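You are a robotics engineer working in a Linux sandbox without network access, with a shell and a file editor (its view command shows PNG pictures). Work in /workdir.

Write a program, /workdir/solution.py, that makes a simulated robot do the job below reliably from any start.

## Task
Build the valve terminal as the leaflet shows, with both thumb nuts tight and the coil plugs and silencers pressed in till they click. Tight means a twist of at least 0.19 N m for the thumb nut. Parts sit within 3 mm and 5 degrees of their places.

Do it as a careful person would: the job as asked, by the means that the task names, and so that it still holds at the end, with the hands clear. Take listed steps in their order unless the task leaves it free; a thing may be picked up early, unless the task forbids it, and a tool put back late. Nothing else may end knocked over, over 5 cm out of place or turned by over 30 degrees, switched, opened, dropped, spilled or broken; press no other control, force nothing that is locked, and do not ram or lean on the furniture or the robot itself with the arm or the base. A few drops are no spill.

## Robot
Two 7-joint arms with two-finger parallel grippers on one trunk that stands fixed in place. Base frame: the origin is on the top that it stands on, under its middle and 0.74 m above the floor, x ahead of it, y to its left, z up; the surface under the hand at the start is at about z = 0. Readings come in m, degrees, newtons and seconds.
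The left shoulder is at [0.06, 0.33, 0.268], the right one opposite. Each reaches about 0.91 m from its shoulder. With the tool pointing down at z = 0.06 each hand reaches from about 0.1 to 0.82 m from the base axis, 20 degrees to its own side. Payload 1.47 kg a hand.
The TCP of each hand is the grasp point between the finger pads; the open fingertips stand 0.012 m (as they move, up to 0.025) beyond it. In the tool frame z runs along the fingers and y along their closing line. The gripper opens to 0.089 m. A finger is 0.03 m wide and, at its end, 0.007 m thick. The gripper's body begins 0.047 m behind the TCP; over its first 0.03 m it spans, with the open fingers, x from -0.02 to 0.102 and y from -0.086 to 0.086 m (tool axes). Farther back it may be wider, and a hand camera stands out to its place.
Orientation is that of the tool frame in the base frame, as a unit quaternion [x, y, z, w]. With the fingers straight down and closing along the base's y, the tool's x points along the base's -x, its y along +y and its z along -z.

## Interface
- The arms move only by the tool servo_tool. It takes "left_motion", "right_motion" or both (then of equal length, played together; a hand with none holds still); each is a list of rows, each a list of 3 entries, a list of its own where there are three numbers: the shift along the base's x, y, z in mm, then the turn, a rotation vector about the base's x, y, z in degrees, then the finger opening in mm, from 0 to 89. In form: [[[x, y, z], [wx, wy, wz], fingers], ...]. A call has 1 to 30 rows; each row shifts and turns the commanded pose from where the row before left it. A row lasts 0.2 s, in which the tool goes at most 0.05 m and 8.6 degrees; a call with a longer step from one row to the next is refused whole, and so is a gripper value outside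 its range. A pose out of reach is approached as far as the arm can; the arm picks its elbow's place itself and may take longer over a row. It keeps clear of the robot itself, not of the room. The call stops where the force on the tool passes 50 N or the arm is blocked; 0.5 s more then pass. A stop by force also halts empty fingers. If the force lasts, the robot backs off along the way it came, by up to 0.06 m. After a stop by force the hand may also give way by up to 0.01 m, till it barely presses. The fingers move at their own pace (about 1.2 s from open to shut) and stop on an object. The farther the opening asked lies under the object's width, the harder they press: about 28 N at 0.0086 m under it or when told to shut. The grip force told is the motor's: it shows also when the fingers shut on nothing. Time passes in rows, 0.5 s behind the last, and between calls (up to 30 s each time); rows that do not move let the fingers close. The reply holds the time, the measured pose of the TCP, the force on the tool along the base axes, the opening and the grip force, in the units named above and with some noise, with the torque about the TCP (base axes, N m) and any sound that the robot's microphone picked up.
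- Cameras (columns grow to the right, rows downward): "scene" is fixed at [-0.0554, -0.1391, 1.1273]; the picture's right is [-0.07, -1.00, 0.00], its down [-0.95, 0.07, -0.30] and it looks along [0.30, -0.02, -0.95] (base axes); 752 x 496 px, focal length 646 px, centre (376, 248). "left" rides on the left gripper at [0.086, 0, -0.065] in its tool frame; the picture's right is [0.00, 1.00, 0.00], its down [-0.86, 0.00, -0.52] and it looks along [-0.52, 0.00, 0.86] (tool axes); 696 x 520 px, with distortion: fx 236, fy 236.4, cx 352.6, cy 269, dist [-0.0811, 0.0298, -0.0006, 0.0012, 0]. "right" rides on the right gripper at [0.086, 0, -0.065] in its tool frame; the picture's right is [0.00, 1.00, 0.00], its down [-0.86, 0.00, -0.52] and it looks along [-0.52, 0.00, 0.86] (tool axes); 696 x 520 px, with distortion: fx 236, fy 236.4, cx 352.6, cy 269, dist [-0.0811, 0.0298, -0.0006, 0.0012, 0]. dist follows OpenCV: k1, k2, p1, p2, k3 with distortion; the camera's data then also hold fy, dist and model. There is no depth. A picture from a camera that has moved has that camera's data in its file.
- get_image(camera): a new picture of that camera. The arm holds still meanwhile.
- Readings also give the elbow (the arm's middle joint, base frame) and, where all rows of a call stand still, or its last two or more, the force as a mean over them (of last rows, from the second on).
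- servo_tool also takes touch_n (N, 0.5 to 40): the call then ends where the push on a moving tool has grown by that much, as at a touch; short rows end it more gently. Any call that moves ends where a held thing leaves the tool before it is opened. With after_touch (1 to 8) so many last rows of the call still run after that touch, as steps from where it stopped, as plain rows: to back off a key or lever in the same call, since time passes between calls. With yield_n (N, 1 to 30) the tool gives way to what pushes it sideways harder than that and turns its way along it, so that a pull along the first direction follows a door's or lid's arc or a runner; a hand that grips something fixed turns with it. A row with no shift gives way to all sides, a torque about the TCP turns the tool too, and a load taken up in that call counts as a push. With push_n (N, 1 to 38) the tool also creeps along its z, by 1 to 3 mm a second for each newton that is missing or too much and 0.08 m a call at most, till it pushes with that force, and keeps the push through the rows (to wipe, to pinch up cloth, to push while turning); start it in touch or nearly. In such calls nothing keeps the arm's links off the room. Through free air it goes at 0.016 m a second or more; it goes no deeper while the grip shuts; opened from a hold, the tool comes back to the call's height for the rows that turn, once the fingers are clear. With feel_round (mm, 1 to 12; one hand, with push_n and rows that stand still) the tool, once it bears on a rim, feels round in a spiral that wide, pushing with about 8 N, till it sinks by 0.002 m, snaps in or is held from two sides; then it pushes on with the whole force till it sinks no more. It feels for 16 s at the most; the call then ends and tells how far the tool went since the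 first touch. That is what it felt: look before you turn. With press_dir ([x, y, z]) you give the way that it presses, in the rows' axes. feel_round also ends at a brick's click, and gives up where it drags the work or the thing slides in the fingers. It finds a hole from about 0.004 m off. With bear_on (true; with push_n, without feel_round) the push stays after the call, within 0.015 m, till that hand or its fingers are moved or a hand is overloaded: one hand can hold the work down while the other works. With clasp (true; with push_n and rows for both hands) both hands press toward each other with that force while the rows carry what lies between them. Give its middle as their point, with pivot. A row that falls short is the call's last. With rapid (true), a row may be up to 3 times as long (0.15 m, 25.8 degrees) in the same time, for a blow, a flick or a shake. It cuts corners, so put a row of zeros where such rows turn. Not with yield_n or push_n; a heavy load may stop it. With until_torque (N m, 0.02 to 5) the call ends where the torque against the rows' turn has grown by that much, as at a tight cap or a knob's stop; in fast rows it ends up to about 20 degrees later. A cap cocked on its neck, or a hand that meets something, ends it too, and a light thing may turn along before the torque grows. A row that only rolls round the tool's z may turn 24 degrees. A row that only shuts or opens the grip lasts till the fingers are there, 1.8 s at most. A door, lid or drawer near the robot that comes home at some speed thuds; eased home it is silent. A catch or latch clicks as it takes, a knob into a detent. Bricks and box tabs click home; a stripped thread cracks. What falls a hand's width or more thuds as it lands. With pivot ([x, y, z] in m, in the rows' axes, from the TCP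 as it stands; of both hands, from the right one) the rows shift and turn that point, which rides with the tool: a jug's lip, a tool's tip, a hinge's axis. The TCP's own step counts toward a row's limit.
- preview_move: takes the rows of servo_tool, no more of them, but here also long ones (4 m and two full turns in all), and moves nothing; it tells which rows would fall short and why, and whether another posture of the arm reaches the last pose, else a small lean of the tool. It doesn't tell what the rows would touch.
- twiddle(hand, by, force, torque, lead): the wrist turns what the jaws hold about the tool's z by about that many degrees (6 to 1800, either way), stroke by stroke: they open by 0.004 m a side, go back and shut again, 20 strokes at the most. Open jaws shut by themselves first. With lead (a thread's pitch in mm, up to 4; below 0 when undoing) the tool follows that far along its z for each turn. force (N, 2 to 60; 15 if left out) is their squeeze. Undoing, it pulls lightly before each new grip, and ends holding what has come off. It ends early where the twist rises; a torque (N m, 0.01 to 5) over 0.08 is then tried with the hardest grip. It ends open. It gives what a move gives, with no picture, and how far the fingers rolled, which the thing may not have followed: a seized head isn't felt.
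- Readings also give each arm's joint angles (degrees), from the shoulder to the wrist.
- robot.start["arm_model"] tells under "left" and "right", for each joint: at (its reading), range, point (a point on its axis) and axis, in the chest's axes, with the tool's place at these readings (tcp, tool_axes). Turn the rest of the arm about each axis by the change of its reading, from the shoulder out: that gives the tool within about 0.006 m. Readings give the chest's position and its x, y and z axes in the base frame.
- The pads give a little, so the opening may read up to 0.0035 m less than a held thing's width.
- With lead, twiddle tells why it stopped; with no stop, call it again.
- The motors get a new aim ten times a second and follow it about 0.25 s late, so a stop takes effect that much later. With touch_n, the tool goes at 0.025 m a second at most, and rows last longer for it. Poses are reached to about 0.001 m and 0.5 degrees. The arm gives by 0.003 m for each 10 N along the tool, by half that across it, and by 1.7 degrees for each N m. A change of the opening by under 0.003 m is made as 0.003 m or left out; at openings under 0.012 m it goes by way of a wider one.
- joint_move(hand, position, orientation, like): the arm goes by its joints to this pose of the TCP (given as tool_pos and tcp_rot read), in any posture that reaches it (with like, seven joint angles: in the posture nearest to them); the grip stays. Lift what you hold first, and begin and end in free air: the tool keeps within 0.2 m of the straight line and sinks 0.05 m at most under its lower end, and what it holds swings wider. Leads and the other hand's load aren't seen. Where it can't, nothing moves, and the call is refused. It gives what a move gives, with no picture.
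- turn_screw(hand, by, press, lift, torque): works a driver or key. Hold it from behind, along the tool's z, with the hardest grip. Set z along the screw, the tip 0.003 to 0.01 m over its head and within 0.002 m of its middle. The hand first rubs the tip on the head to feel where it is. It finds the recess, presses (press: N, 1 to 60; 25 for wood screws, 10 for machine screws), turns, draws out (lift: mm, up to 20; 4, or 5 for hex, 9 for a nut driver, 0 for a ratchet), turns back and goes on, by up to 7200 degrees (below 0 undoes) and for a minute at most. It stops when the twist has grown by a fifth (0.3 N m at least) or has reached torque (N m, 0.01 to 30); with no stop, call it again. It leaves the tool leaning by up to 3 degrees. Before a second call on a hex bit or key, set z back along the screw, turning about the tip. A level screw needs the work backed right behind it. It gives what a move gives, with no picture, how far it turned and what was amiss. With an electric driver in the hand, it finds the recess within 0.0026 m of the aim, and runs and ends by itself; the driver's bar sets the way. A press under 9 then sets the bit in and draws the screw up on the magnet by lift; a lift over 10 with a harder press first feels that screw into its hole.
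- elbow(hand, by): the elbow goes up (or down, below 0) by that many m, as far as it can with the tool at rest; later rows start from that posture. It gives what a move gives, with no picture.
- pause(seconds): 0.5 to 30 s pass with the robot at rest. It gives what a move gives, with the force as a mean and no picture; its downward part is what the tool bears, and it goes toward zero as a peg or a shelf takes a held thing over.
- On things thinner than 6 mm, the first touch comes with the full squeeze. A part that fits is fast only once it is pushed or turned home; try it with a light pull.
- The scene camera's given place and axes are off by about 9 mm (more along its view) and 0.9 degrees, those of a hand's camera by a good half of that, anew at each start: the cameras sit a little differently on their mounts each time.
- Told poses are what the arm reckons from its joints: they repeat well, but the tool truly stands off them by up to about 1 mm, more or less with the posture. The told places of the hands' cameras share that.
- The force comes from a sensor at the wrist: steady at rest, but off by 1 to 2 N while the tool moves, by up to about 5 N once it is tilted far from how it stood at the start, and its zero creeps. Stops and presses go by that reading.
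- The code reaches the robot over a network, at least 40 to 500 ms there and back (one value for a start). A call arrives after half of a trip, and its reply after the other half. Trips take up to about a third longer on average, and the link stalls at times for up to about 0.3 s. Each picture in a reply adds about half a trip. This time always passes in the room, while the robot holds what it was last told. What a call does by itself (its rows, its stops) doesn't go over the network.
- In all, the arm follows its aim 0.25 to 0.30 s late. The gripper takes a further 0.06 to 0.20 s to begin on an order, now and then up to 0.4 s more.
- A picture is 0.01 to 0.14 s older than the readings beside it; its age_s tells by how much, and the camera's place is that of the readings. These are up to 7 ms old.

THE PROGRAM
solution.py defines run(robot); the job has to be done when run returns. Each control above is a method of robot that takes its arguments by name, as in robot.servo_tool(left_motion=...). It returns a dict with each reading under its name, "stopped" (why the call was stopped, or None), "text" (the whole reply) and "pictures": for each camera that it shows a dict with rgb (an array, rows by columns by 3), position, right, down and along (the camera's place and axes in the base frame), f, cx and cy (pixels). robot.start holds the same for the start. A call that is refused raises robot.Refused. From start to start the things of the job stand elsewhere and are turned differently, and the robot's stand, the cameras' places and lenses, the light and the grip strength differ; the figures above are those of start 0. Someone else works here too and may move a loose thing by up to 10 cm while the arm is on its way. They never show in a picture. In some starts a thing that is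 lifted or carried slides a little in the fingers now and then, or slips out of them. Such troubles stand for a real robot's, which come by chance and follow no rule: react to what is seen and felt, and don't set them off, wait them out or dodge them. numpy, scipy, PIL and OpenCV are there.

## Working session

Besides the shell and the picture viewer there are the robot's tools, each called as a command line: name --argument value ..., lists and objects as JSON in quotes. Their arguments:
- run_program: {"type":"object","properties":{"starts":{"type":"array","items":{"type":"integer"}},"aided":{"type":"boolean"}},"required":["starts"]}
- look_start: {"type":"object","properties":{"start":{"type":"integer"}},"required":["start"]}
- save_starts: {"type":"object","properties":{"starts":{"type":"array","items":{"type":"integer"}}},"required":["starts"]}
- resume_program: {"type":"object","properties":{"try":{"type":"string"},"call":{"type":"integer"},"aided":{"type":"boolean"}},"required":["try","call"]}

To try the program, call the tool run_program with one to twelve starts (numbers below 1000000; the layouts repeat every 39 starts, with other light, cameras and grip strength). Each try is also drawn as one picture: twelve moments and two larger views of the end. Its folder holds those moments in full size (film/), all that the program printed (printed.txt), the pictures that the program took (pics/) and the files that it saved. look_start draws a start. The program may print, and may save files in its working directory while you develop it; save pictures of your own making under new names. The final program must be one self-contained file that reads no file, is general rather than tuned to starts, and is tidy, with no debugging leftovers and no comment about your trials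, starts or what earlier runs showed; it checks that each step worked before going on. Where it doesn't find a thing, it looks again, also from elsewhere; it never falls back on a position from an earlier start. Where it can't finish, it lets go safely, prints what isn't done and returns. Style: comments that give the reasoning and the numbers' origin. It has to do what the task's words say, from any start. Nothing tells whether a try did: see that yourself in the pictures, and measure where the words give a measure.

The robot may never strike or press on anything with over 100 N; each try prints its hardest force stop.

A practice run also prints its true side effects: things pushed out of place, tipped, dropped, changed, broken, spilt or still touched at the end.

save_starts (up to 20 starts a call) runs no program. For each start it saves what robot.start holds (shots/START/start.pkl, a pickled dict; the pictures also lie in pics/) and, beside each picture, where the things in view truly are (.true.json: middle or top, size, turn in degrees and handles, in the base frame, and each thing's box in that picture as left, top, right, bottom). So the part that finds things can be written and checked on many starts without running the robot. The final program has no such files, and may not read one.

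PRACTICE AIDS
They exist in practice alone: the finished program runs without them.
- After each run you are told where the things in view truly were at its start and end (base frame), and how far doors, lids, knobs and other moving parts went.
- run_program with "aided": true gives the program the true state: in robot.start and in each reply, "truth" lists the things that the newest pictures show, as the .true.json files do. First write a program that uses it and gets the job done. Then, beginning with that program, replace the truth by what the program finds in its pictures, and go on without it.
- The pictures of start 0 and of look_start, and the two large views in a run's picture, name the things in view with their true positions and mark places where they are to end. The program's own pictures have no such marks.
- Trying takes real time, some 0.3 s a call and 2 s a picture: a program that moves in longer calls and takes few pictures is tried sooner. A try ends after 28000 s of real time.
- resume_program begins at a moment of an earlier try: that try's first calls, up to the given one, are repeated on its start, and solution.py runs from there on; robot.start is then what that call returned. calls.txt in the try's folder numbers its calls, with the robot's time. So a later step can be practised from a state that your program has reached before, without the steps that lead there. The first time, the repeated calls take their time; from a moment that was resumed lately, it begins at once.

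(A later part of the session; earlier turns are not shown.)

```bash
cd /workdir && grep -nE "#(3[5-9]|4[0-9]) |DRAG" runs/027_start57/log.txt | cut -c1-330 | head -24; grep -A3 -E "^ *45[ :.]" runs/027_start57/calls.txt | head -8 | cut -c1-600; ls runs/027_start57 | grep -v pkl; echo; grep -vE "^  #" runs/027_start54/log.txt | cut -c1-250 | awk '/DONE pressing in the left silencer/{f=1} f' | head -90
```

```text
46:DRAG coil plug [357. 115.   9.] left way [ 69. -14.   0.] tool z [ 0.  0. -1.] cost 20
47:  #35 101s servo l  [290.2 634.  193.2] F [-0.3 -0.3  0. ] w 0.0 T [ 0.04 -0.04  0.01] q [-51 -14  -2 138  -1  57  38] dR    
48:  #36 103s joint l  [373.9 508.2 190.3] F [-0.4 -0.1  0.2] w 0.0 T [ 0.01 -0.05  0.  ] q [-27 -21  -2 145  -2  53  28] dR    dq 0.3
49:  #37 104s joint l  [398.2 366.4 185.5] F [-0.1 -0.3  0.1] w 0.0 T [ 0.04 -0.02  0.  ] q [ -4 -27  -1 151  -2  50  19] dR    dq 0.6
50:  #38 105s joint l  [409.3 234.7 147.4] F [-0.4 -0.3 -0.1] w 0.0 T [ 0.04 -0.04  0.01] q [ 15 -16   0 148  -1  45  13] dR    dq 1.1
51:  #39 107s joint l  [365.4 104.7 102.8] F [-0.3  0.   0.1] w 0.0 T [-0.01 -0.04  0.  ] q [ 35  -5   1 146   0  40   6] dR    dq 1.4
52:  #40 PIC 009_l by look_again
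54:  #41 110s servo l {'touch_n': 8} [366.9 103.6  68.2] F [-0.3 -0.2  0.1] w 0.0 T [ 0.02 -0.03  0.  ] q [ 35   0   2 147   0  33   7] dR    
55:  #42 112s servo l {'touch_n': 8} [366.3 104.5  48.6] F [-0.3 -0.2  0.2] w 0.0 T [ 0.03 -0.03  0.  ] q [ 35   4   2 147   0  29   7] dR    
56:  #43 114s servo l {'touch_n': 3} [366.7 103.9  42.2] F [-0.4 -0.1  0.8] w 0.0 T [ 0.02 -0.04  0.01] q [ 35   5   2 147   0  28   7] dR  stopped in row 7 (left hand): the force on the tool changed by as much  
57:  #44 115s servo l  [366.8 103.8  42.1] F [-0.8  0.2  2.9] w 0.0 T [ 0.02 -0.03  0.01] q [ 35   5   2 147   0  28   7] dR    
58:  #45 118s servo l {'touch_n': 15} [404.4  95.5  42.1] F [-0.3  0.3  1. ] w 0.0 T [ 0.01 -0.03  0.  ] q [ 33  10   1 140   0  30   5] dR  stopped in row 12 (left hand): the force on the tool passed its limit  {'stops so far': '1, the hardest at 50 N'} 
59:  #46 119s servo l  [404.2  96.1  67.1] F [-0.3 -0.1  0. ] w 0.0 T [ 0.01 -0.04  0.  ] q [ 33   6   1 139   0  35   4] dR   {'stops so far': '1, the hardest at 50 N'} 
60:  #47 120s servo l  [404.   95.7 102.2] F [-0.5 -0.2  0.1] w 0.0 T [ 0.04 -0.05  0.  ] q [ 33   2   1 138   0  41   4] dR   {'stops so far': '1, the hardest at 50 N'} 
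61:  #48 PIC 010_l by drag
66:  #49 126s servo l  [404.1  95.6 102. ] F [-0.4 -0.1  0. ] w 34.0 T [ 0.02 -0.04  0.  ] q [ 33   2   1 138   0  41   4] dR   {'stops so far': '1, the hardest at 50 N'} 
816:DRAG coil plug [  56. -149.    7.] left way [20. -4.  0.] tool z [-0.37 -0.21 -0.91] cost 17
45 117.6 s servo_tool
46 118.8 s servo_tool
47 119.8 s servo_tool
48 119.9 s get_image
calls.txt
film
film.png
log.txt
pics
printed.txt
solution.py

DONE pressing in the left silencer 1681s
DRAG silencer [ 348. -172.    8.] right way [-39. -58.   0.] tool z [ 0.  0. -1.] cost 33
   obs 15 things 0.3s  +silen(349,-170,8|34,93 s1.0 t2.5)
   obs 15 things 0.5s -silen(310,-228,8|34,93 s0.0 t2.5) +silen(345,-178,8|32,93 s0.2 t1.6?)
   truth after [('lencer', array([-3.9, -7.4, -0.5]), -142.0, 93)]
AGAIN fitting the right silencer 1715s
   obs 15 things 0.3s  +silen(344,-177,8|35,93 s1.0 t2.4?)
   obs 15 things 0.2s  
   obs 15 things 0.2s  
STUDY silencer [ 344. -177.    8.] 3 views -> (array([ 344.6, -177.6,    8.5]), 'up', array([-0.  ,  1.  , -0.05]), 'yaw 35') 1s truth [('lencer', array([-0.6, -1.4, -0.5]), -142.0, 93)]
INSPECTED silencer [ 345.06 -177.95    8.48]
AGAIN fitting the right silencer 1749s
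PICK silencer [ 345. -178.    8.] right STAGE to [276.  -7.  10.] cost 12 11 4 real 2619
   low 0.73 [-0.15 -1.   -0.02] truth [('lencer', array([-0.5, -0.4, -0.5]), -142.0, 93)]
   low 0.41 [-0.2   0.58 -0.07] truth [('lencer', array([-0.3, -1. , -0.4]), -142.0, 93)]
   hold vs plan [ 0.81  0.    0.39  0.    0.23 -0.  ]
SAY fitting the right silencer: no free way for the arm
   measure 0.45 [ 0.    0.14 -0.08 -0.    0.   -0.01] truth [('lencer', array([-0. , -0.7, -0. ]), 137.0, 93)]
   obs 15 things 0.3s  +silen(138,-4,8|-46,93 s1.3 t2.4)
   obs 15 things 0.2s  
AGAIN fitting the right silencer 1821s
PICK silencer [138.  -4.   8.] left STAGE to [101.  55.  10.] cost 12 11 18 real 2724
   obs 15 things 0.8s  +silen(138,-4,8|-47,93 s1.3 t2.6)
   low 0.60 [0.23 0.92 0.1 ] truth [('lencer', array([ 0.2, -0.9, -0.4]), 137.0, 93)]
   hold vs plan [-0.67  0.   -0.17  0.   -0.08  0.  ]
   measure 0.65 [ 0.02 -0.18  0.53  0.   -0.   -0.  ] truth [('lencer', array([ 1.5, -0.3,  0.2]), -132.0, 93)]
   obs 15 things 0.4s  +silen(119,37,8|45,93 s1.3 t2.6)
AGAIN fitting the right silencer 1868s
PICK silencer [119.  37.   8.] right fits cost 3 10 18 real 2776
   obs 15 things 0.4s  +silen(121,37,8|48,93 s1.1 t2.5)
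   low 0.63 [ 0.06 -0.2  -0.  ] truth [('lencer', array([-0.7,  0.5,  0.1]), -132.0, 93)]
   hold vs plan [ 0.25  0.   -0.79  0.    0.09  0.  ]
   measure 0.77 [-0.09  0.22 -0.22 -0.   -0.    0.  ] truth [('lencer', array([-0.7,  0.1, -0.9]), -78.0, 1)]
   manifold [ 0.72  0.82  0.32 -0.01 -0.11  0.17]
   measure 0.68 [-0.02  0.09 -0.04  0.    0.   -0.  ] truth [('lencer', array([-0.1, -0.2, -0.5]), -78.0, 1)]
   manifold [ 0.07  0.61  0.57 -0.01  0.1   0.02]
SEAT right silencer False from [ 0.15 -0.21 16.67 -0.03 -0.11  0.07] to [-0.65 -0.21 -8.43  5.85 -5.9  -0.4 ]
SAY fitting the right silencer: the hand did not get through (stopped in row 3 (right hand): the force on the tool changed by as much as was asked)
   obs 14 things 0.1s  
AGAIN fitting the right silencer 1930s
   obs 14 things 0.6s  +holde(196,-81,9|-135,0 s0.3 t2.0)
   obs 14 things 0.6s  +holde(195,-80,9|-135,0 s0.5 t2.3)
   obs 14 things 0.3s  +holde(196,-81,9|45,0 s0.7 t2.4)
STUDY silencer [274. 111.  53.] 3 views -> (array([235.6,  72.1,  56.6]), 'up', array([-0.05,  0.15,  0.99]), 'yaw -8') 1s truth [('lencer', array([-0.6, -3.1,  0.4]), -78.0, 0)]
PICK silencer [236.  72.  57.] left fits cost 0 1 9 real 2877
   low 0.36 [-0.3  -0.4   0.07] truth [('lencer', array([-0.3, -2.7,  0.3]), -78.0, 0)]
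   low 0.21 [0.75 0.34 0.23] truth [('lencer', array([-1. , -3.1,  0.1]), -78.0, 0)]
SAY fitting the right silencer: the silencer is not between the fingers
   obs 15 things 0.3s  
AGAIN fitting the right silencer 1975s
   obs 15 things 0.3s  
   obs 15 things 0.2s  
   obs 15 things 0.4s  
STUDY silencer [236.  72.  57.] 4 views -> (array([237.6,  70.6,  56.4]), 'up', array([-0.08,  0.16,  0.98]), 'yaw -78') 2s truth [('lencer', array([-2.6, -1.6,  0.6]), -78.0, 0)]
INSPECTED silencer [236.02  72.05  56.91]
AGAIN fitting the right silencer 1991s
PICK silencer [238.  71.  56.] left fits cost 0 2 9 real 2914
   low 0.64 [0.03 0.03 0.19] truth [('lencer', array([-2.6, -1.6,  0.4]), -78.0, 0)]
   low 0.47 [-0.56 -0.48  0.03] truth [('lencer', array([-2.1, -1.2,  0.4]), -78.0, 0)]
   hold vs plan [ 0.26  0.   -0.25 -0.    0.02  0.  ]
SAY fitting the right silencer: the hand did not get through (stopped in row 1 (left hand): the held thing left the tool)
   obs 14 things 0.4s  
AGAIN fitting the right silencer 2012s
   obs 14 things 0.6s  +holde(196,-79,9|45,0 s0.8 t2.4)
   obs 14 things 0.3s  
   obs 14 things 0.5s  
STUDY silencer [277. 110.  52.] 4 views -> (array([238.5,  69.9,  57.3]), 'up', array([0.15, 0.23, 0.96]), 'yaw -33') 1s truth [('lencer', array([-3.5, -0.9, -0.3]), -78.0, 0)]
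PICK silencer [239.  70.  57.] left fits cost 0 1 9 real 2953
   low 0.29 [0.12 0.16 0.09] truth [('lencer', array([-3.7, -1. , -0.4]), -78.0, 0)]
   obs 15 things 0.2s  
   low 0.15 [-0.05 -0.28  0.06] truth [('lencer', array([-3.6, -0.7, -0.5]), -78.0, 0)]
SAY fitting the right silencer: the silencer is not between the fingers
   obs 15 things 0.1s  
AGAIN fitting the right silencer 2048s
   obs 15 things 0.2s  
   obs 15 things 0.2s  
   obs 15 things 0.4s  
STUDY silencer [239.  70.  57.] 4 views -> (array([237.9,  72.4,  56.8]), 'up', array([0.13, 0.28, 0.95]), 'yaw -11') 2s truth [('lencer', array([-2.9, -3.4,  0.2]), -78.0, 0)]
INSPECTED silencer [238.61  69.75  57.47]
AGAIN fitting the right silencer 2064s
PICK silencer [238.  72.  57.] left fits cost 0 5 9 real 2990
   low 0.35 [0.35 0.29 0.04] truth [('lencer', array([-3.2, -3.7,  0.2]), -78.0, 0)]
   low 0.23 [ 0.17 -0.39  0.06] truth [('lencer', array([-3.4, -3.3,  0.1]), -78.0, 0)]
SAY fitting the right silencer: the silencer is not between the fingers
   obs 15 things 0.3s  
AGAIN fitting the right silencer 2085s
   obs 15 things 0.2s  
   obs 15 things 0.2s  
   obs 15 things 0.3s  
STUDY silencer [238.  72.  57.] 4 views -> (array([233.1,  67.1,  57.3]), 'up', array([-0.16,  0.05,  0.99]), 'yaw 52') 1s truth [('lencer', array([ 1.9,  1.9, -0.3]), -78.0, 0)]
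```

```bash
cd /workdir && grep -nE -B9 -A8 "SEAT right silencer" runs/027_start54/log.txt | cut -c1-420; grep -h "^SEAT.*silencer" runs/02[5-7]*/log.txt | cut -c1-150
```

```text
1092-  #802 1909s servo r {'touch_n': 8} [221.5  53.8  98.7] F [ 0.5 -0.1  1.2] w 14.7 T [-0.09  0.18  0.06] q [ 130  -11  -62  155 -120   27  -48] dR    
1093-  #803 PIC 137_r by aim
1094-   measure 0.68 [-0.02  0.09 -0.04  0.    0.   -0.  ] truth [('lencer', array([-0.1, -0.2, -0.5]), -78.0, 1)]
1095-   manifold [ 0.07  0.61  0.57 -0.01  0.1   0.02]
1096-  #804 1910s servo r {'touch_n': 8} [221.2  53.5  93.5] F [0.5 0.  1.4] w 14.7 T [-0.11  0.19  0.06] q [ 131   -9  -63  154 -121   26  -45] dR    
1097-  #805 1912s servo r {'touch_n': 5} [221.6  54.   89.3] F [0.5 0.  1.1] w 14.7 T [-0.09  0.17  0.05] q [ 132   -7  -64  154 -123   25  -42] dR [-0.  -0.1  0.1] stopped in row 5 (right hand): the force on the tool changed by as muc  
1098-  #806 1921s servo r {'push_n': 8, 'feel_round': 3} [220.4  53.4  68.2] F [-0.4 -4.4 17.8] w 15.7 T [ 0.05 -0.01  0.08] q [ 136    4  -60  155 -137   34  -16] dR [ 6.4 -6.2 -0.3]  {'the right tool went since the first touch': [-0.001, -0.0009, -0.0091], 'heard': 'snap'} 
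1099-  #807 1923s servo r  [220.4  53.5  68.4] F [ 3.8  7.  -1.2] w 15.2 T [-0.05  0.2   0.05] q [ 136    4  -60  155 -136   33  -17] dR [ 5.9 -5.8 -0.2]   
1100-  #808 1924s servo r  [220.4  53.5  68.4] F [1.1 0.8 6.1] w 15.2 T [-0.05  0.16  0.02] q [ 136    4  -60  155 -136   33  -17] dR [ 5.8 -5.9 -0.4]   
1101:SEAT right silencer False from [ 0.15 -0.21 16.67 -0.03 -0.11  0.07] to [-0.65 -0.21 -8.43  5.85 -5.9  -0.4 ]
1102-  #809 1926s servo r  [218.1  50.3  95.6] F [ 0.1 -0.9  2.2] w 0.0 T [-0.06  0.16  0.08] q [ 132  -11  -59  158 -129   37  -35] dR [ 5.3 -5.5 -0.1] stopped in row 4 (right hand): the held thing left the tool; the comma  
1103-  #810 1928s servo r {'touch_n': 8} [218.3  51.   97.2] F [ 0.  -0.5  1.5] w 0.0 T [-0.09  0.17  0.06] q [ 129  -11  -59  156 -123   31  -43] dR [ 1.6 -2.1 -0.1] stopped in row 3 (right hand): the force on the tool changed by as muc  
1104-SAY fitting the right silencer: the hand did not get through (stopped in row 3 (right hand): the force on the tool changed by as much as was asked)
1105-  #811 1930s servo r  [218.7  51.1 122.1] F [ 0.7 -0.1  1. ] w 0.0 T [-0.05  0.16  0.07] q [ 124  -19  -54  158 -116   33  -54] dR [ 1.6 -2.   0. ]   
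1106-  #812 1930s servo r  [218.9  51.3 122.1] F [0.7 0.  1.1] w 0.0 T [-0.07  0.16  0.07] q [ 124  -19  -54  158 -116   33  -54] dR [ 1.6 -2.   0. ]   
1107-  #813 PIC 138_r by recover
1108-   obs 14 things 0.1s  
1109-AGAIN fitting the right silencer 1930s
SEAT left silencer True from [-0.16 -0.1  16.67 -0.07  0.14  0.25] to [ 1.14  0.3  -1.83  2.04  1.    2.76]
SEAT left silencer True from [ 0.06  0.2  17.21 -0.21 -0.04  0.23] to [ 0.06 -0.9  -0.09  1.83  0.31  3.82]
SEAT right silencer True from [ 0.51  0.45 16.54 -0.24  0.27  0.14] to [-1.19 -2.45 -1.16  2.01 -1.52 -0.29]
SEAT left silencer True from [-0.21 -0.19 16.66 -0.21 -0.21 -0.09] to [ 0.29  0.41  1.96 -0.21 -0.21 -0.09]
SEAT right silencer True from [ 0.02 -0.21 16.41  0.03  0.13 -0.06] to [ 0.02 -0.61  0.31  0.08  0.25 -0.21]
SEAT left silencer False from [-0.35 -0.33 16.95 -0.07 -0.08 -0.17] to [ 2.45 -0.73  7.25 -0.65  0.65 -2.95]
SEAT left silencer False from [ 0.95  1.55 13.48  0.74 -0.8  -0.56] to [ 2.85 -3.45  6.88 -0.64 -0.71  0.19]
SEAT left silencer True from [-0.4   0.07 16.41  0.27  0.02  0.16] to [-8.4  -0.83  1.11 -6.15  0.56  2.01]
SEAT left silencer True from [ 0.07  0.32 16.95 -0.02 -0.26 -0.2 ] to [-0.23  0.72  1.25 -1.03 -0.11 -0.57]
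SEAT right silencer True from [ 0.12  0.12 17.28  0.19  0.1  -0.09] to [ 0.32 -0.88  1.18  0.16  0.04  0.04]
SEAT left silencer True from [ 0.23 -0.17 16.38 -0.    0.05 -0.16] to [-0.07  0.13  0.68 -0.08  0.98  0.76]
SEAT right silencer True from [-0.03 -0.14 16.67  0.14  0.11  0.06] to [ 0.57 -0.14  0.57  0.14  0.11  0.06]
SEAT left silencer True from [ 0.42 -0.32 17.26 -0.   -0.07 -0.24] to [-0.28  1.38 -2.34 -1.96 -1.32  3.09]
SEAT right silencer True from [-0.38  0.46 16.54 -0.1  -0.24 -0.18] to [ 0.32 -0.44  0.64 -0.11 -0.13 -0.18]
SEAT left silencer True from [ 0.12 -0.39 16.37  0.15 -0.16  0.01] to [ 0.22  0.01  1.17  0.15 -0.16  0.01]
SEAT right silencer True from [-0.5   0.34 17.39 -0.11  0.13  0.21] to [-0.1   0.34  1.49 -0.06  0.04  0.19]
SEAT left silencer True from [ 0.05  0.27 16.35 -0.1  -0.01 -0.07] to [ 0.05  0.77  1.65 -0.16 -0.    0.08]
SEAT right silencer True from [-0.26  0.12 16.77 -0.02 -0.05 -0.04] to [ 0.44 -0.78  0.67 -0.09 -0.14 -0.16]
SEAT left silencer True from [-0.07  0.05 16.66  0.2  -0.07 -0.2 ] to [ 0.83 -0.95  0.16  1.74  0.32  0.3 ]
SEAT right silencer True from [ 0.4  -0.33 16.25 -0.08  0.19 -0.14] to [ 0.3   0.87 -0.15 -0.41 -1.32  0.73]
SEAT left silencer True from [-0.38  0.14 16.96  0.09  0.23 -0.11] to [-1.28  0.44  0.96 -0.96 -0.96 -0.55]
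SEAT right silencer True from [-0.02  0.42 16.57 -0.14  0.22 -0.14] to [-0.02  0.52  1.77 -0.03  0.25 -0.04]
SEAT left silencer True from [-0.22 -0.06 16.94 -0.07 -0.25  0.07] to [-0.22 -0.06  1.44 -0.26  0.61  0.58]
SEAT right silencer True from [-0.17 -0.12 16.62  0.14 -0.13  0.18] to [-1.17  0.48 -0.88 -0.81  0.03  1.09]
SEAT left silencer True from [ 0.01 -0.2  16.81  0.2   0.1  -0.19] to [-0.29 -0.2   1.81  0.12  0.17 -0.22]
SEAT right silencer True from [-0.2   0.3  16.5   0.04  0.18 -0.04] to [-0.5  -0.4   1.1  -0.01  0.16  0.06]
SEAT left silencer True from [ 0.06  0.07 17.    0.14 -0.25  0.05] to [ 0.86 -0.03  0.7  -0.11  0.73  0.96]
SEAT right silencer True from [-0.09 -0.12 16.69 -0.15 -0.12 -0.06] to [ 2.61 -0.32  1.49 -1.32  0.2  -3.22]
SEAT left silencer True from [-0.16  0.19 16.63  0.28  0.04  0.21] to [-1.36  1.39 -0.87 -1.12  0.85  2.81]
SEAT right silencer False from [ 0.15 -0.21 16.67 -0.03 -0.11  0.07] to [-0.65 -0.21 -8.43  5.85 -5.9  -0.4 ]
SEAT left silencer True from [ 0.44 -0.47 16.91 -0.16  0.1   0.04] to [ 0.24 -0.37  1.31 -0.16  0.1   0.04]
SEAT right silencer True from [ 0.52 -0.23 16.72  0.18 -0.1   0.23] to [ 0.92 -0.33  0.62  0.18 -0.1   0.23]
SEAT left silencer True from [ 0.08  0.29 16.52 -0.15  0.04 -0.03] to [-1.92  1.69 -0.78 -1.09 -0.85  0.16]
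SEAT right silencer True from [ 0.23 -0.28 17.15  0.05  0.17  0.2 ] to [0.43 0.32 0.35 0.05 0.17 0.2 ]
```

```bash
cd /workdir && grep -vE "^  #" runs/027_start53/log.txt | cut -c1-230 | grep -vE "manifold|obs .* things [0-9.]*s *$" | awk '/DONE fitting the blanking/{f=1} f' | head -64; grep -E "twidd" runs/027_start53/log.txt | cut -c1-330
```

```text
DONE fitting the blanking block in station 4 543s
PICK clamp bar [191. 100.   5.] right fits cost 0 2 19 real 989
   obs 15 things 0.4s  +clamp(192,101,5|93,0 s1.2 t2.4)
   low 0.98 [ 0.41 -0.19 -0.09] truth [('mp bar', array([-0.7, -1.7,  0. ]), -87.0, 0)]
   hold vs plan [-0.68  0.    0.12  0.    0.11  0.  ]
   measure 0.82 [-0.01  1.28  0.1   0.   -0.88 -0.06] truth [('mp bar', array([ 1.4, -0.2,  0.5]), 90.0, 0)]
   measure 0.91 [-0.    0.14  0.14  0.    1.31 -0.01] truth [('mp bar', array([1.1, 0.1, 0.1]), 90.0, 1)]
SEAT clamp bar True from [ 0.   -0.4  24.91 -0.2   0.12  0.11] to [-0.9  -2.8   0.41  4.01 -0.22  0.68]
   locate 0.7 b 0.98 [(' valve', array([11.2, -0.8, -5. ]), -90.0, 0), ('mp bar', array([-0.8,  0.2, -0. ]), 90.0, 0)]
DONE fitting the clamp bar 597s
PICK thumb nut [158.  47.   9.] right fits cost 0 2 2 real 1059
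   obs 15 things 1.0s  +thumb(158,47,9|74,0 s1.3 t2.5)
   low 0.73 [-0.18 -0.47  0.09] truth [('mb nut', array([ 0.8, -0.3,  0.3]), 36.0, 0)]
   hold vs plan [ 0.18  0.   -0.29  0.    0.04  0.  ]
   measure 0.62 [ 0.    1.01  0.35 -0.   -0.    0.  ] truth [('mb nut', array([-0.6,  0.1,  0.8]), -173.0, 0)]
   measure 0.68 [ 0.    0.42 -0.03  0.   -0.    0.  ] truth [('mb nut', array([-0.6, -0.4,  0.4]), -173.0, 1)]
SEAT left thumb nut True from [-0.06  0.15 13.88 -0.25 -0.01 -0.14] to [ 0.94 -1.75  4.58  0.32 -0.09 -0.23]
   locate 5.8 b 0.90 [('mb nut', array([-1. , -0.6,  5.5]), -171.0, 0)]
LOSE left thumb nut b 0.26 [('mb nut', array([-1. , -0.6,  2.5]), 163.0, 0)]
SAY fitting the left thumb nut: the thumb nut is not seen on its place
AGAIN fitting the left thumb nut 698s
STUDY thumb nut [289. 193.  84.] 4 views -> (array([287.7, 193.3,  81.2]), 'up', array([-0.08,  0.03,  1.  ]), 'yaw -174') 3s truth [('mb nut', array([ 0.3, -1.3, -0.2]), 163.0, 0)]
INSPECTED thumb nut [289.04 192.58  84.33]
AGAIN fitting the left thumb nut 714s
DONE fitting the left thumb nut 714s
PICK thumb nut [364. -34.   9.] left fits cost 0 16 2 real 1223
   obs 14 things 0.8s -silen(207,-301,8|-34,93 s0.5 t1.5) +thumb(363,-34,9|-44,0 s1.3 t2.5)
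   low 0.67 [-0.28  0.37  0.11] truth [('mb nut', array([-0. , -0.4,  0.3]), 52.0, 0)]
   hold vs plan [-0.1   0.   -0.61  0.   -0.12  0.  ]
   measure 0.60 [-0.01 -0.49 -0.74 -0.    0.    0.  ] truth [('mb nut', array([-1.3,  0.7, -0.4]), -39.0, 1)]
   measure 0.78 [-0.   -0.41 -0.36 -0.   -0.   -0.  ] truth [('mb nut', array([-0.9,  1.1, -1.3]), -39.0, 1)]
SEAT right thumb nut True from [ 0.01  0.07 13.52  0.14 -0.09  0.16] to [-0.79 -0.03  7.02 -0.58 -0.66  0.65]
   locate 6.8 b 0.89 [('mb nut', array([-0.6, -1. ,  5.5]), -42.0, 0)]
   locate 3.1 b 0.83 [('mb nut', array([-0.6, -1. ,  3.5]), 16.0, 0)]
   locate 0.6 b 0.78 [('mb nut', array([-0.6, -1. ,  0.5]), -175.0, 0)]
   locate 1.0 b 0.77 [('mb nut', array([-0.6, -1. ,  0.5]), -175.0, 0)]
DONE fitting the right thumb nut 896s
DONE tightening the right thumb nut 970s
   locate 4.0 b 0.96 [('mb nut', array([-1. , -0.6,  2.5]), 163.0, 0)]
DONE tightening the left thumb nut 1044s
DONE retightening the right thumb nut 1066s
PICK coil plug [ 245. -154.    9.] right fits cost 0 30 7 real 1690
   obs 15 things 1.1s  +coil (244,-154,9|113,90 s1.2 t2.6) +silen(66,-205,8|61,93 s0.8 t2.2) +silen(207,-304,8|-33,93 s0.9 t2.0)
   low 0.49 [-0.27 -0.1  -0.04] truth [('l plug', array([ 1.3, -1.7,  0.2]), 23.0, 90)]
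   hold vs plan [ 0.56  0.   -0.2  -0.    0.08  0.  ]
   measure 0.49 [ 0.17  0.35  0.52 -0.    0.    0.  ] truth [('l plug', array([-0.3,  0. ,  0.3]), 180.0, 0)]
   measure 0.69 [ 0.1   0.54  0.31  0.    0.   -0.  ] truth [('l plug', array([-0.2, -0.8,  0.6]), 180.0, 0)]
SEAT coil plug in station 1 True from [ 0.41 -0.58 10.43 -0.1   0.17  0.05] to [-1.29 -0.68  3.13  0.05 -0.19  0.34]
DONE fitting the coil plug in station 1 1132s
DONE pressing in the coil plug in station 1 1147s
PICK coil plug [166. -68.   9.] left STAGE to [153. -37.   9.] cost 12 2 4 real 1786
   obs 15 things 1.3s  +silen(65,-207,8|58,93 s1.0 t2.3) +coil (166,-68,9|-145,90 s1.3 t2.7) +coil (198,-150,9|-83,90 s1.5 t2.8)
   low 0.87 [0.27 0.47 0.23] truth [('l plug', array([-0.8, -0.8, -0.1]), 123.0, 90)]
   hold vs plan [ 0.09  0.   -0.12  0.    0.14  0.  ]
   measure 0.94 [-0.01  0.   -0.69  0.    0.    0.  ] truth [('l plug', array([-0.2,  1.1, -0.3]), 45.0, 90)]
   obs 15 things 0.8s  +coil (162,-28,10|-46,90 s1.4 t2.7)
AGAIN fitting the coil plug in station 2 1187s
PICK coil plug [162. -28.  10.] left fits cost 3 5 11 real 1842
   obs 15 things 0.6s  +coil (163,-28,10|-45,90 s1.2 t2.8)
   low 0.78 [ 0.02 -0.27 -0.03] truth [('l plug', array([-1.6,  1.1, -0.8]), 45.0, 90)]
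   hold vs plan [-0.25  0.    0.32  0.   -0.11 -0.  ]
   measure 0.56 [-0.07 -0.4  -0.18 -0.    0.   -0.  ] truth [('l plug', array([-1.5, -0.1, -0.4]), 0.0, 0)]
   measure 0.64 [-0.15 -0.44 -0.36 -0.    0.    0.  ] truth [('l plug', array([-1.8, -0.2, -0.9]), 0.0, 0)]
SEAT coil plug in station 2 True from [-0.06  0.19 10.28  0.22  0.06 -0.14] to [ 0.24  1.69  4.18 -0.13  0.69  2.61]
  #348 696s twidd r {'by': 1440.0, 'force': 15, 'lead': np.float64(1.0)} [288.  192.1 101.8] F [-0.1 -0.5  0.2] w 37.5 T [ 0.06 -0.01  0.  ] q [ 92  30 -30 102  19  53 176] dR [ -0.2   0.1 148.8]  {'fingers rolled': 1110.0, 'strokes': 7} 
  #394 830s twidd l {'by': 1440.0, 'force': 15, 'lead': np.float64(1.0)} [288.1 -51.9 100.1] F [ 0.5 -0.1  0. ] w 36.3 T [ 0.01  0.05 -0.03] q [  25    7   34  133   -5   40 -147] dR [  -0.7   -1.1 -120.3]  {'fingers rolled': 1020.0, 'strokes': 7} 
  #397 894s twidd l {'by': np.float64(1003.7039555749501), 'force': 15, 'lead': np.float64(1.0)} [288.3 -51.9  96.6] F [0.1 0.  0. ] w 37.2 T [ 0.    0.   -0.03] q [  18    9   41  132   -8   41 -156] dR [  -0.7   -0.3 -130.6]  {'fingers rolled': 910.0, 'strokes': 6} 
  #408 946s twidd l {'by': 720, 'force': 15, 'lead': np.float64(1.0), 'torque': 0.26} [288.1 -52.3  96.5] F [ 0.   0.1 -0.1] w 37.2 T [-0.02 -0.03 -0.03] q [  31    8   28  132   -6   41 -147] dR [   0.5   -0.1 -121.1] it turns too hard, or the strokes slip, at about 0.25 N m {'fingers rolled': 450.0, 'strokes': 5} 
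  #410 968s twidd l {'by': 720, 'force': 15, 'lead': np.float64(1.0), 'torque': 0.26} [288.9 -53.1  98.8] F [0.  0.  0.1] w 37.5 T [-0.01 -0.02 -0.03] q [ 42   7  18 132  -4  41  20] dR [-0.2 -0.3 47.8] the twist at the wrist rose to the torque asked for {'fingers rolled': 1.0, 'strokes': 2} 
  #421 1028s twidd l {'by': np.float64(1328.464327575646), 'force': 15, 'lead': np.float64(1.0)} [288.  191.9  99.9] F [ 0.3 -0.1  0.1] w 37.2 T [-0.01  0.03 -0.03] q [ 18 -30  15 167  11  42  49] dR [ -0.2   0.4 116. ] it turns too hard, or the strokes slip, at about 0.29 N m {'fingers rolled': 169.0, 'strokes': 7} 
  #423 1042s twidd l {'by': 720, 'force': 15, 'lead': np.float64(1.0), 'torque': 0.26} [288.8 191.9  98.4] F [0.2 0.  0.1] w 36.0 T [-0.02  0.01 -0.02] q [ 22 -29  11 167   8  42  32] dR [-0.   0.3 96.6] the twist at the wrist rose to the torque asked for {'fingers rolled': 1.0, 'strokes': 2} 
  #432 1064s twidd l {'by': 720, 'force': 15, 'lead': np.float64(1.0), 'torque': 0.26} [288.2 -52.   98.8] F [ 0.1 -0.2  0.1] w 37.5 T [ 0.01 -0.01 -0.01] q [ 57   7   2 132   0  41 -44] dR [ -0.   -0.  -13.3] the twist at the wrist rose to the torque asked for {'fingers rolled': 2.0, 'strokes': 2} 
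```

```bash
cd /workdir && export OMP_NUM_THREADS=1 && awk '/SEAT coil plug in station 3/{f=1} /DONE pressing in the coil plug in station 3/{f=0} f' runs/027_start39/log.txt | cut -c1-300; awk '/PICK coil plug/{n++} n>0' runs/027_start39/log.txt | grep -B6 "SEAT coil plug in station 3" | cut -c1-330; echo; for s in 45 46 47 48 49 53 58 39 54 56 57; do echo -n "$s: "; grep -E "'snap|DONE pressing" runs/027_start$s/log.txt | awk '/snap/{printf "snap "} /DONE/{printf "| "}'; echo; done; grep -E "#34[89]|#350" runs/027_start53/log.txt | cut -c1-200
```

```text
SEAT coil plug in station 3 True from [ 0.15  0.77 10.31  0.13 -0.02  0.03] to [ 0.35 -0.03  4.31 -1.52 -0.22 -2.76]
  #554 1436s servo r  [ 337.6 -229.2  114.9] F [-0.6  0.  -1. ] w 24.0 T [ 0.08  0.05 -0.09] q [ 11  13   1 124  10  87  11] dR [-0.9 -0.4 -2.9]   
  #555 1437s servo r  [ 337.6 -229.6  140.1] F [-0.4  0.  -1.2] w 24.0 T [ 0.09  0.09 -0.1 ] q [ 11  10   1 123  10  90  11] dR [-1.1 -0.5 -2.8]   
  #556 1438s servo r  [ 337.7 -229.6  145. ] F [-0.3  0.  -1. ] w 24.0 T [ 0.08  0.07 -0.09] q [ 11  10   1 123  10  91  11] dR [-1.1 -0.4 -2.8]   
DONE fitting the coil plug in station 3 1438s
  #557 1440s servo r  [ 337.7 -229.6  144.9] F [-0.5 -0.1 -1. ] w 0.0 T [ 0.1   0.06 -0.11] q [ 11  10   1 123  10  91  11] dR    
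  #558 1442s joint r  [ 323.7 -232.1  154.2] F [-0.7  0.  -1. ] w 0.0 T [ 0.04 -0.06 -0.05] q [ 14 -12   3 141   5  74  16] dR    dq 2.8
  #559 1444s joint r  [ 316.3 -229.5  157.9] F [-1.   0.2 -1. ] w 0.0 T [-0.03 -0.16 -0.01] q [ 21 -35   1 160   1  55  21] dR    dq 0.9
  #560 PIC 099_r by come_over
   manifold [-0.25 -0.48 -0.29  0.14  0.02  0.13]
  #561 1445s servo r {'touch_n': 8} [ 316.4 -229.6  157.9] F [-0.9  0.1 -1. ] w 0.0 T [-0.02 -0.14 -0.01] q [ 20 -35   1 160   1  55  21] dR    
  #562 1447s servo r {'touch_n': 6} [ 315.8 -229.9  141.6] F [-0.9  0.1 -0.9] w 0.0 T [-0.02 -0.15 -0.01] q [ 20 -33   1 162   1  52  21] dR [-0.3  0.3 -0.1]   
  #563 1449s servo r {'touch_n': 3} [ 316.  -229.9  137.7] F [-1.3 -0.1 -0.2] w 0.0 T [-0.03 -0.14  0.  ] q [ 20 -32   1 162   1  51  21] dR [-0.3  0.3 -0.1] stopped in row 4 (right hand): the force on the tool changed by as muc  
  #564 1452s servo r {'push_n': 22, 'yield_n': 2} [ 320.8 -227.7  137. ] F [-1.9 -1.2 22.4] w 0.0 T [-0.13 -0.08  0.08] q [ 20 -32   1 162   1  49  21] dR [-0.3 -0.5  0.3]   
  #565 1454s servo r {'push_n': 2} [ 315.6 -229.4  134.1] F [-0.3 -0.9  1.5] w 0.0 T [-0.06 -0.16 -0.02] q [ 20 -32   1 162   1  50  21] dR [-0.5  0.4  0.2]  {'heard': 'snap'} 
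  #566 1456s servo r  [ 314.9 -230.   158.9] F [-0.9  0.2 -1.1] w 0.0 T [-0.01 -0.16 -0.01] q [ 20 -35   1 160   1  56  21] dR [-0.4  0.4  0.2]   
  #567 1457s servo r  [ 314.9 -230.   158.6] F [-1.   0.  -1.2] w 0.0 T [ 0.   -0.16  0.  ] q [ 20 -35   1 160   1  56  21] dR [-0.4  0.4  0.2]   
   manifold [-0.14 -0.65 -0.28  0.13  0.05 -0.06]
  #549 1412s servo r {'touch_n': 8} [ 338.  -229.5  120.9] F [-0.1  0.  -1.1] w 18.0 T [ 0.08  0.09 -0.08] q [ 16  13  -3 123   9  88   8] dR    
  #550 1414s servo r {'touch_n': 5} [ 337.5 -230.2  117.8] F [-0.9 -0.2  1.5] w 18.0 T [ 0.09  0.13 -0.07] q [ 12  13   1 124   9  88   8] dR [ 0.1 -0.   0.2] stopped in row 5 (right hand): the force on the tool changed by as muc  
  #551 1431s servo r {'push_n': 8, 'feel_round': 3} [ 338.3 -230.3  114.6] F [-0.7 -6.6  8.1] w 18.0 T [-0.08  0.27  0.04] q [ 11  13   0 124   9  87  11] dR [-1.6  0.  -3. ]  {'the right tool went since the first touch': [0.0006, -0.0003, -0.0026]} 
  #552 1432s servo r  [ 338.3 -230.3  114.8] F [-0.5 -3.9  3.2] w 18.0 T [-0.01  0.13 -0.01] q [ 11  13   1 124   9  87  11] dR [-1.4  0.  -2.8]   
  #553 1434s servo r  [ 338.2 -230.3  114.9] F [ 0.1 -3.6 -0.1] w 18.0 T [-0.01  0.04 -0.01] q [ 11  13   1 124   9  87  11] dR [-1.5 -0.2 -2.8]   
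SEAT coil plug in station 3 True from [ 0.15  0.77 10.31  0.13 -0.02  0.03] to [ 0.35 -0.03  4.31 -1.52 -0.22 -2.76]

45: snap | snap | snap | snap | snap | snap | 
46: snap | snap | snap | snap | snap | snap | 
47: snap | snap | snap | snap | snap | snap | 
48: snap | snap | snap | snap | snap | snap | 
49: snap | snap | snap | snap | snap | snap | 
53: snap | snap | snap | snap | snap | snap | 
58: snap | snap | snap | snap | snap | snap | 
39: snap | snap | snap | snap | snap | snap | 
54: snap | snap | snap | snap | snap | snap 
56: snap | snap | snap | snap | snap | snap | 
57: snap | snap | snap | 
  #348 696s twidd r {'by': 1440.0, 'force': 15, 'lead': np.float64(1.0)} [288.  192.1 101.8] F [-0.1 -0.5  0.2] w 37.5 T [ 0.06 -0.01  0.  ] q [ 92  30 -30 102  19  53 176] dR [ -0.2   0.1 148.8]  {'f
  #349 PIC 070_r by locate
  #350 697s servo r  [287.4 192.3 126.8] F [ 0.1 -0.8  0.2] w 37.5 T [ 0.11  0.02 -0.01] q [ 95  29 -34 101  19  56 176] dR [ -0.2   0.1 148.8]   
```

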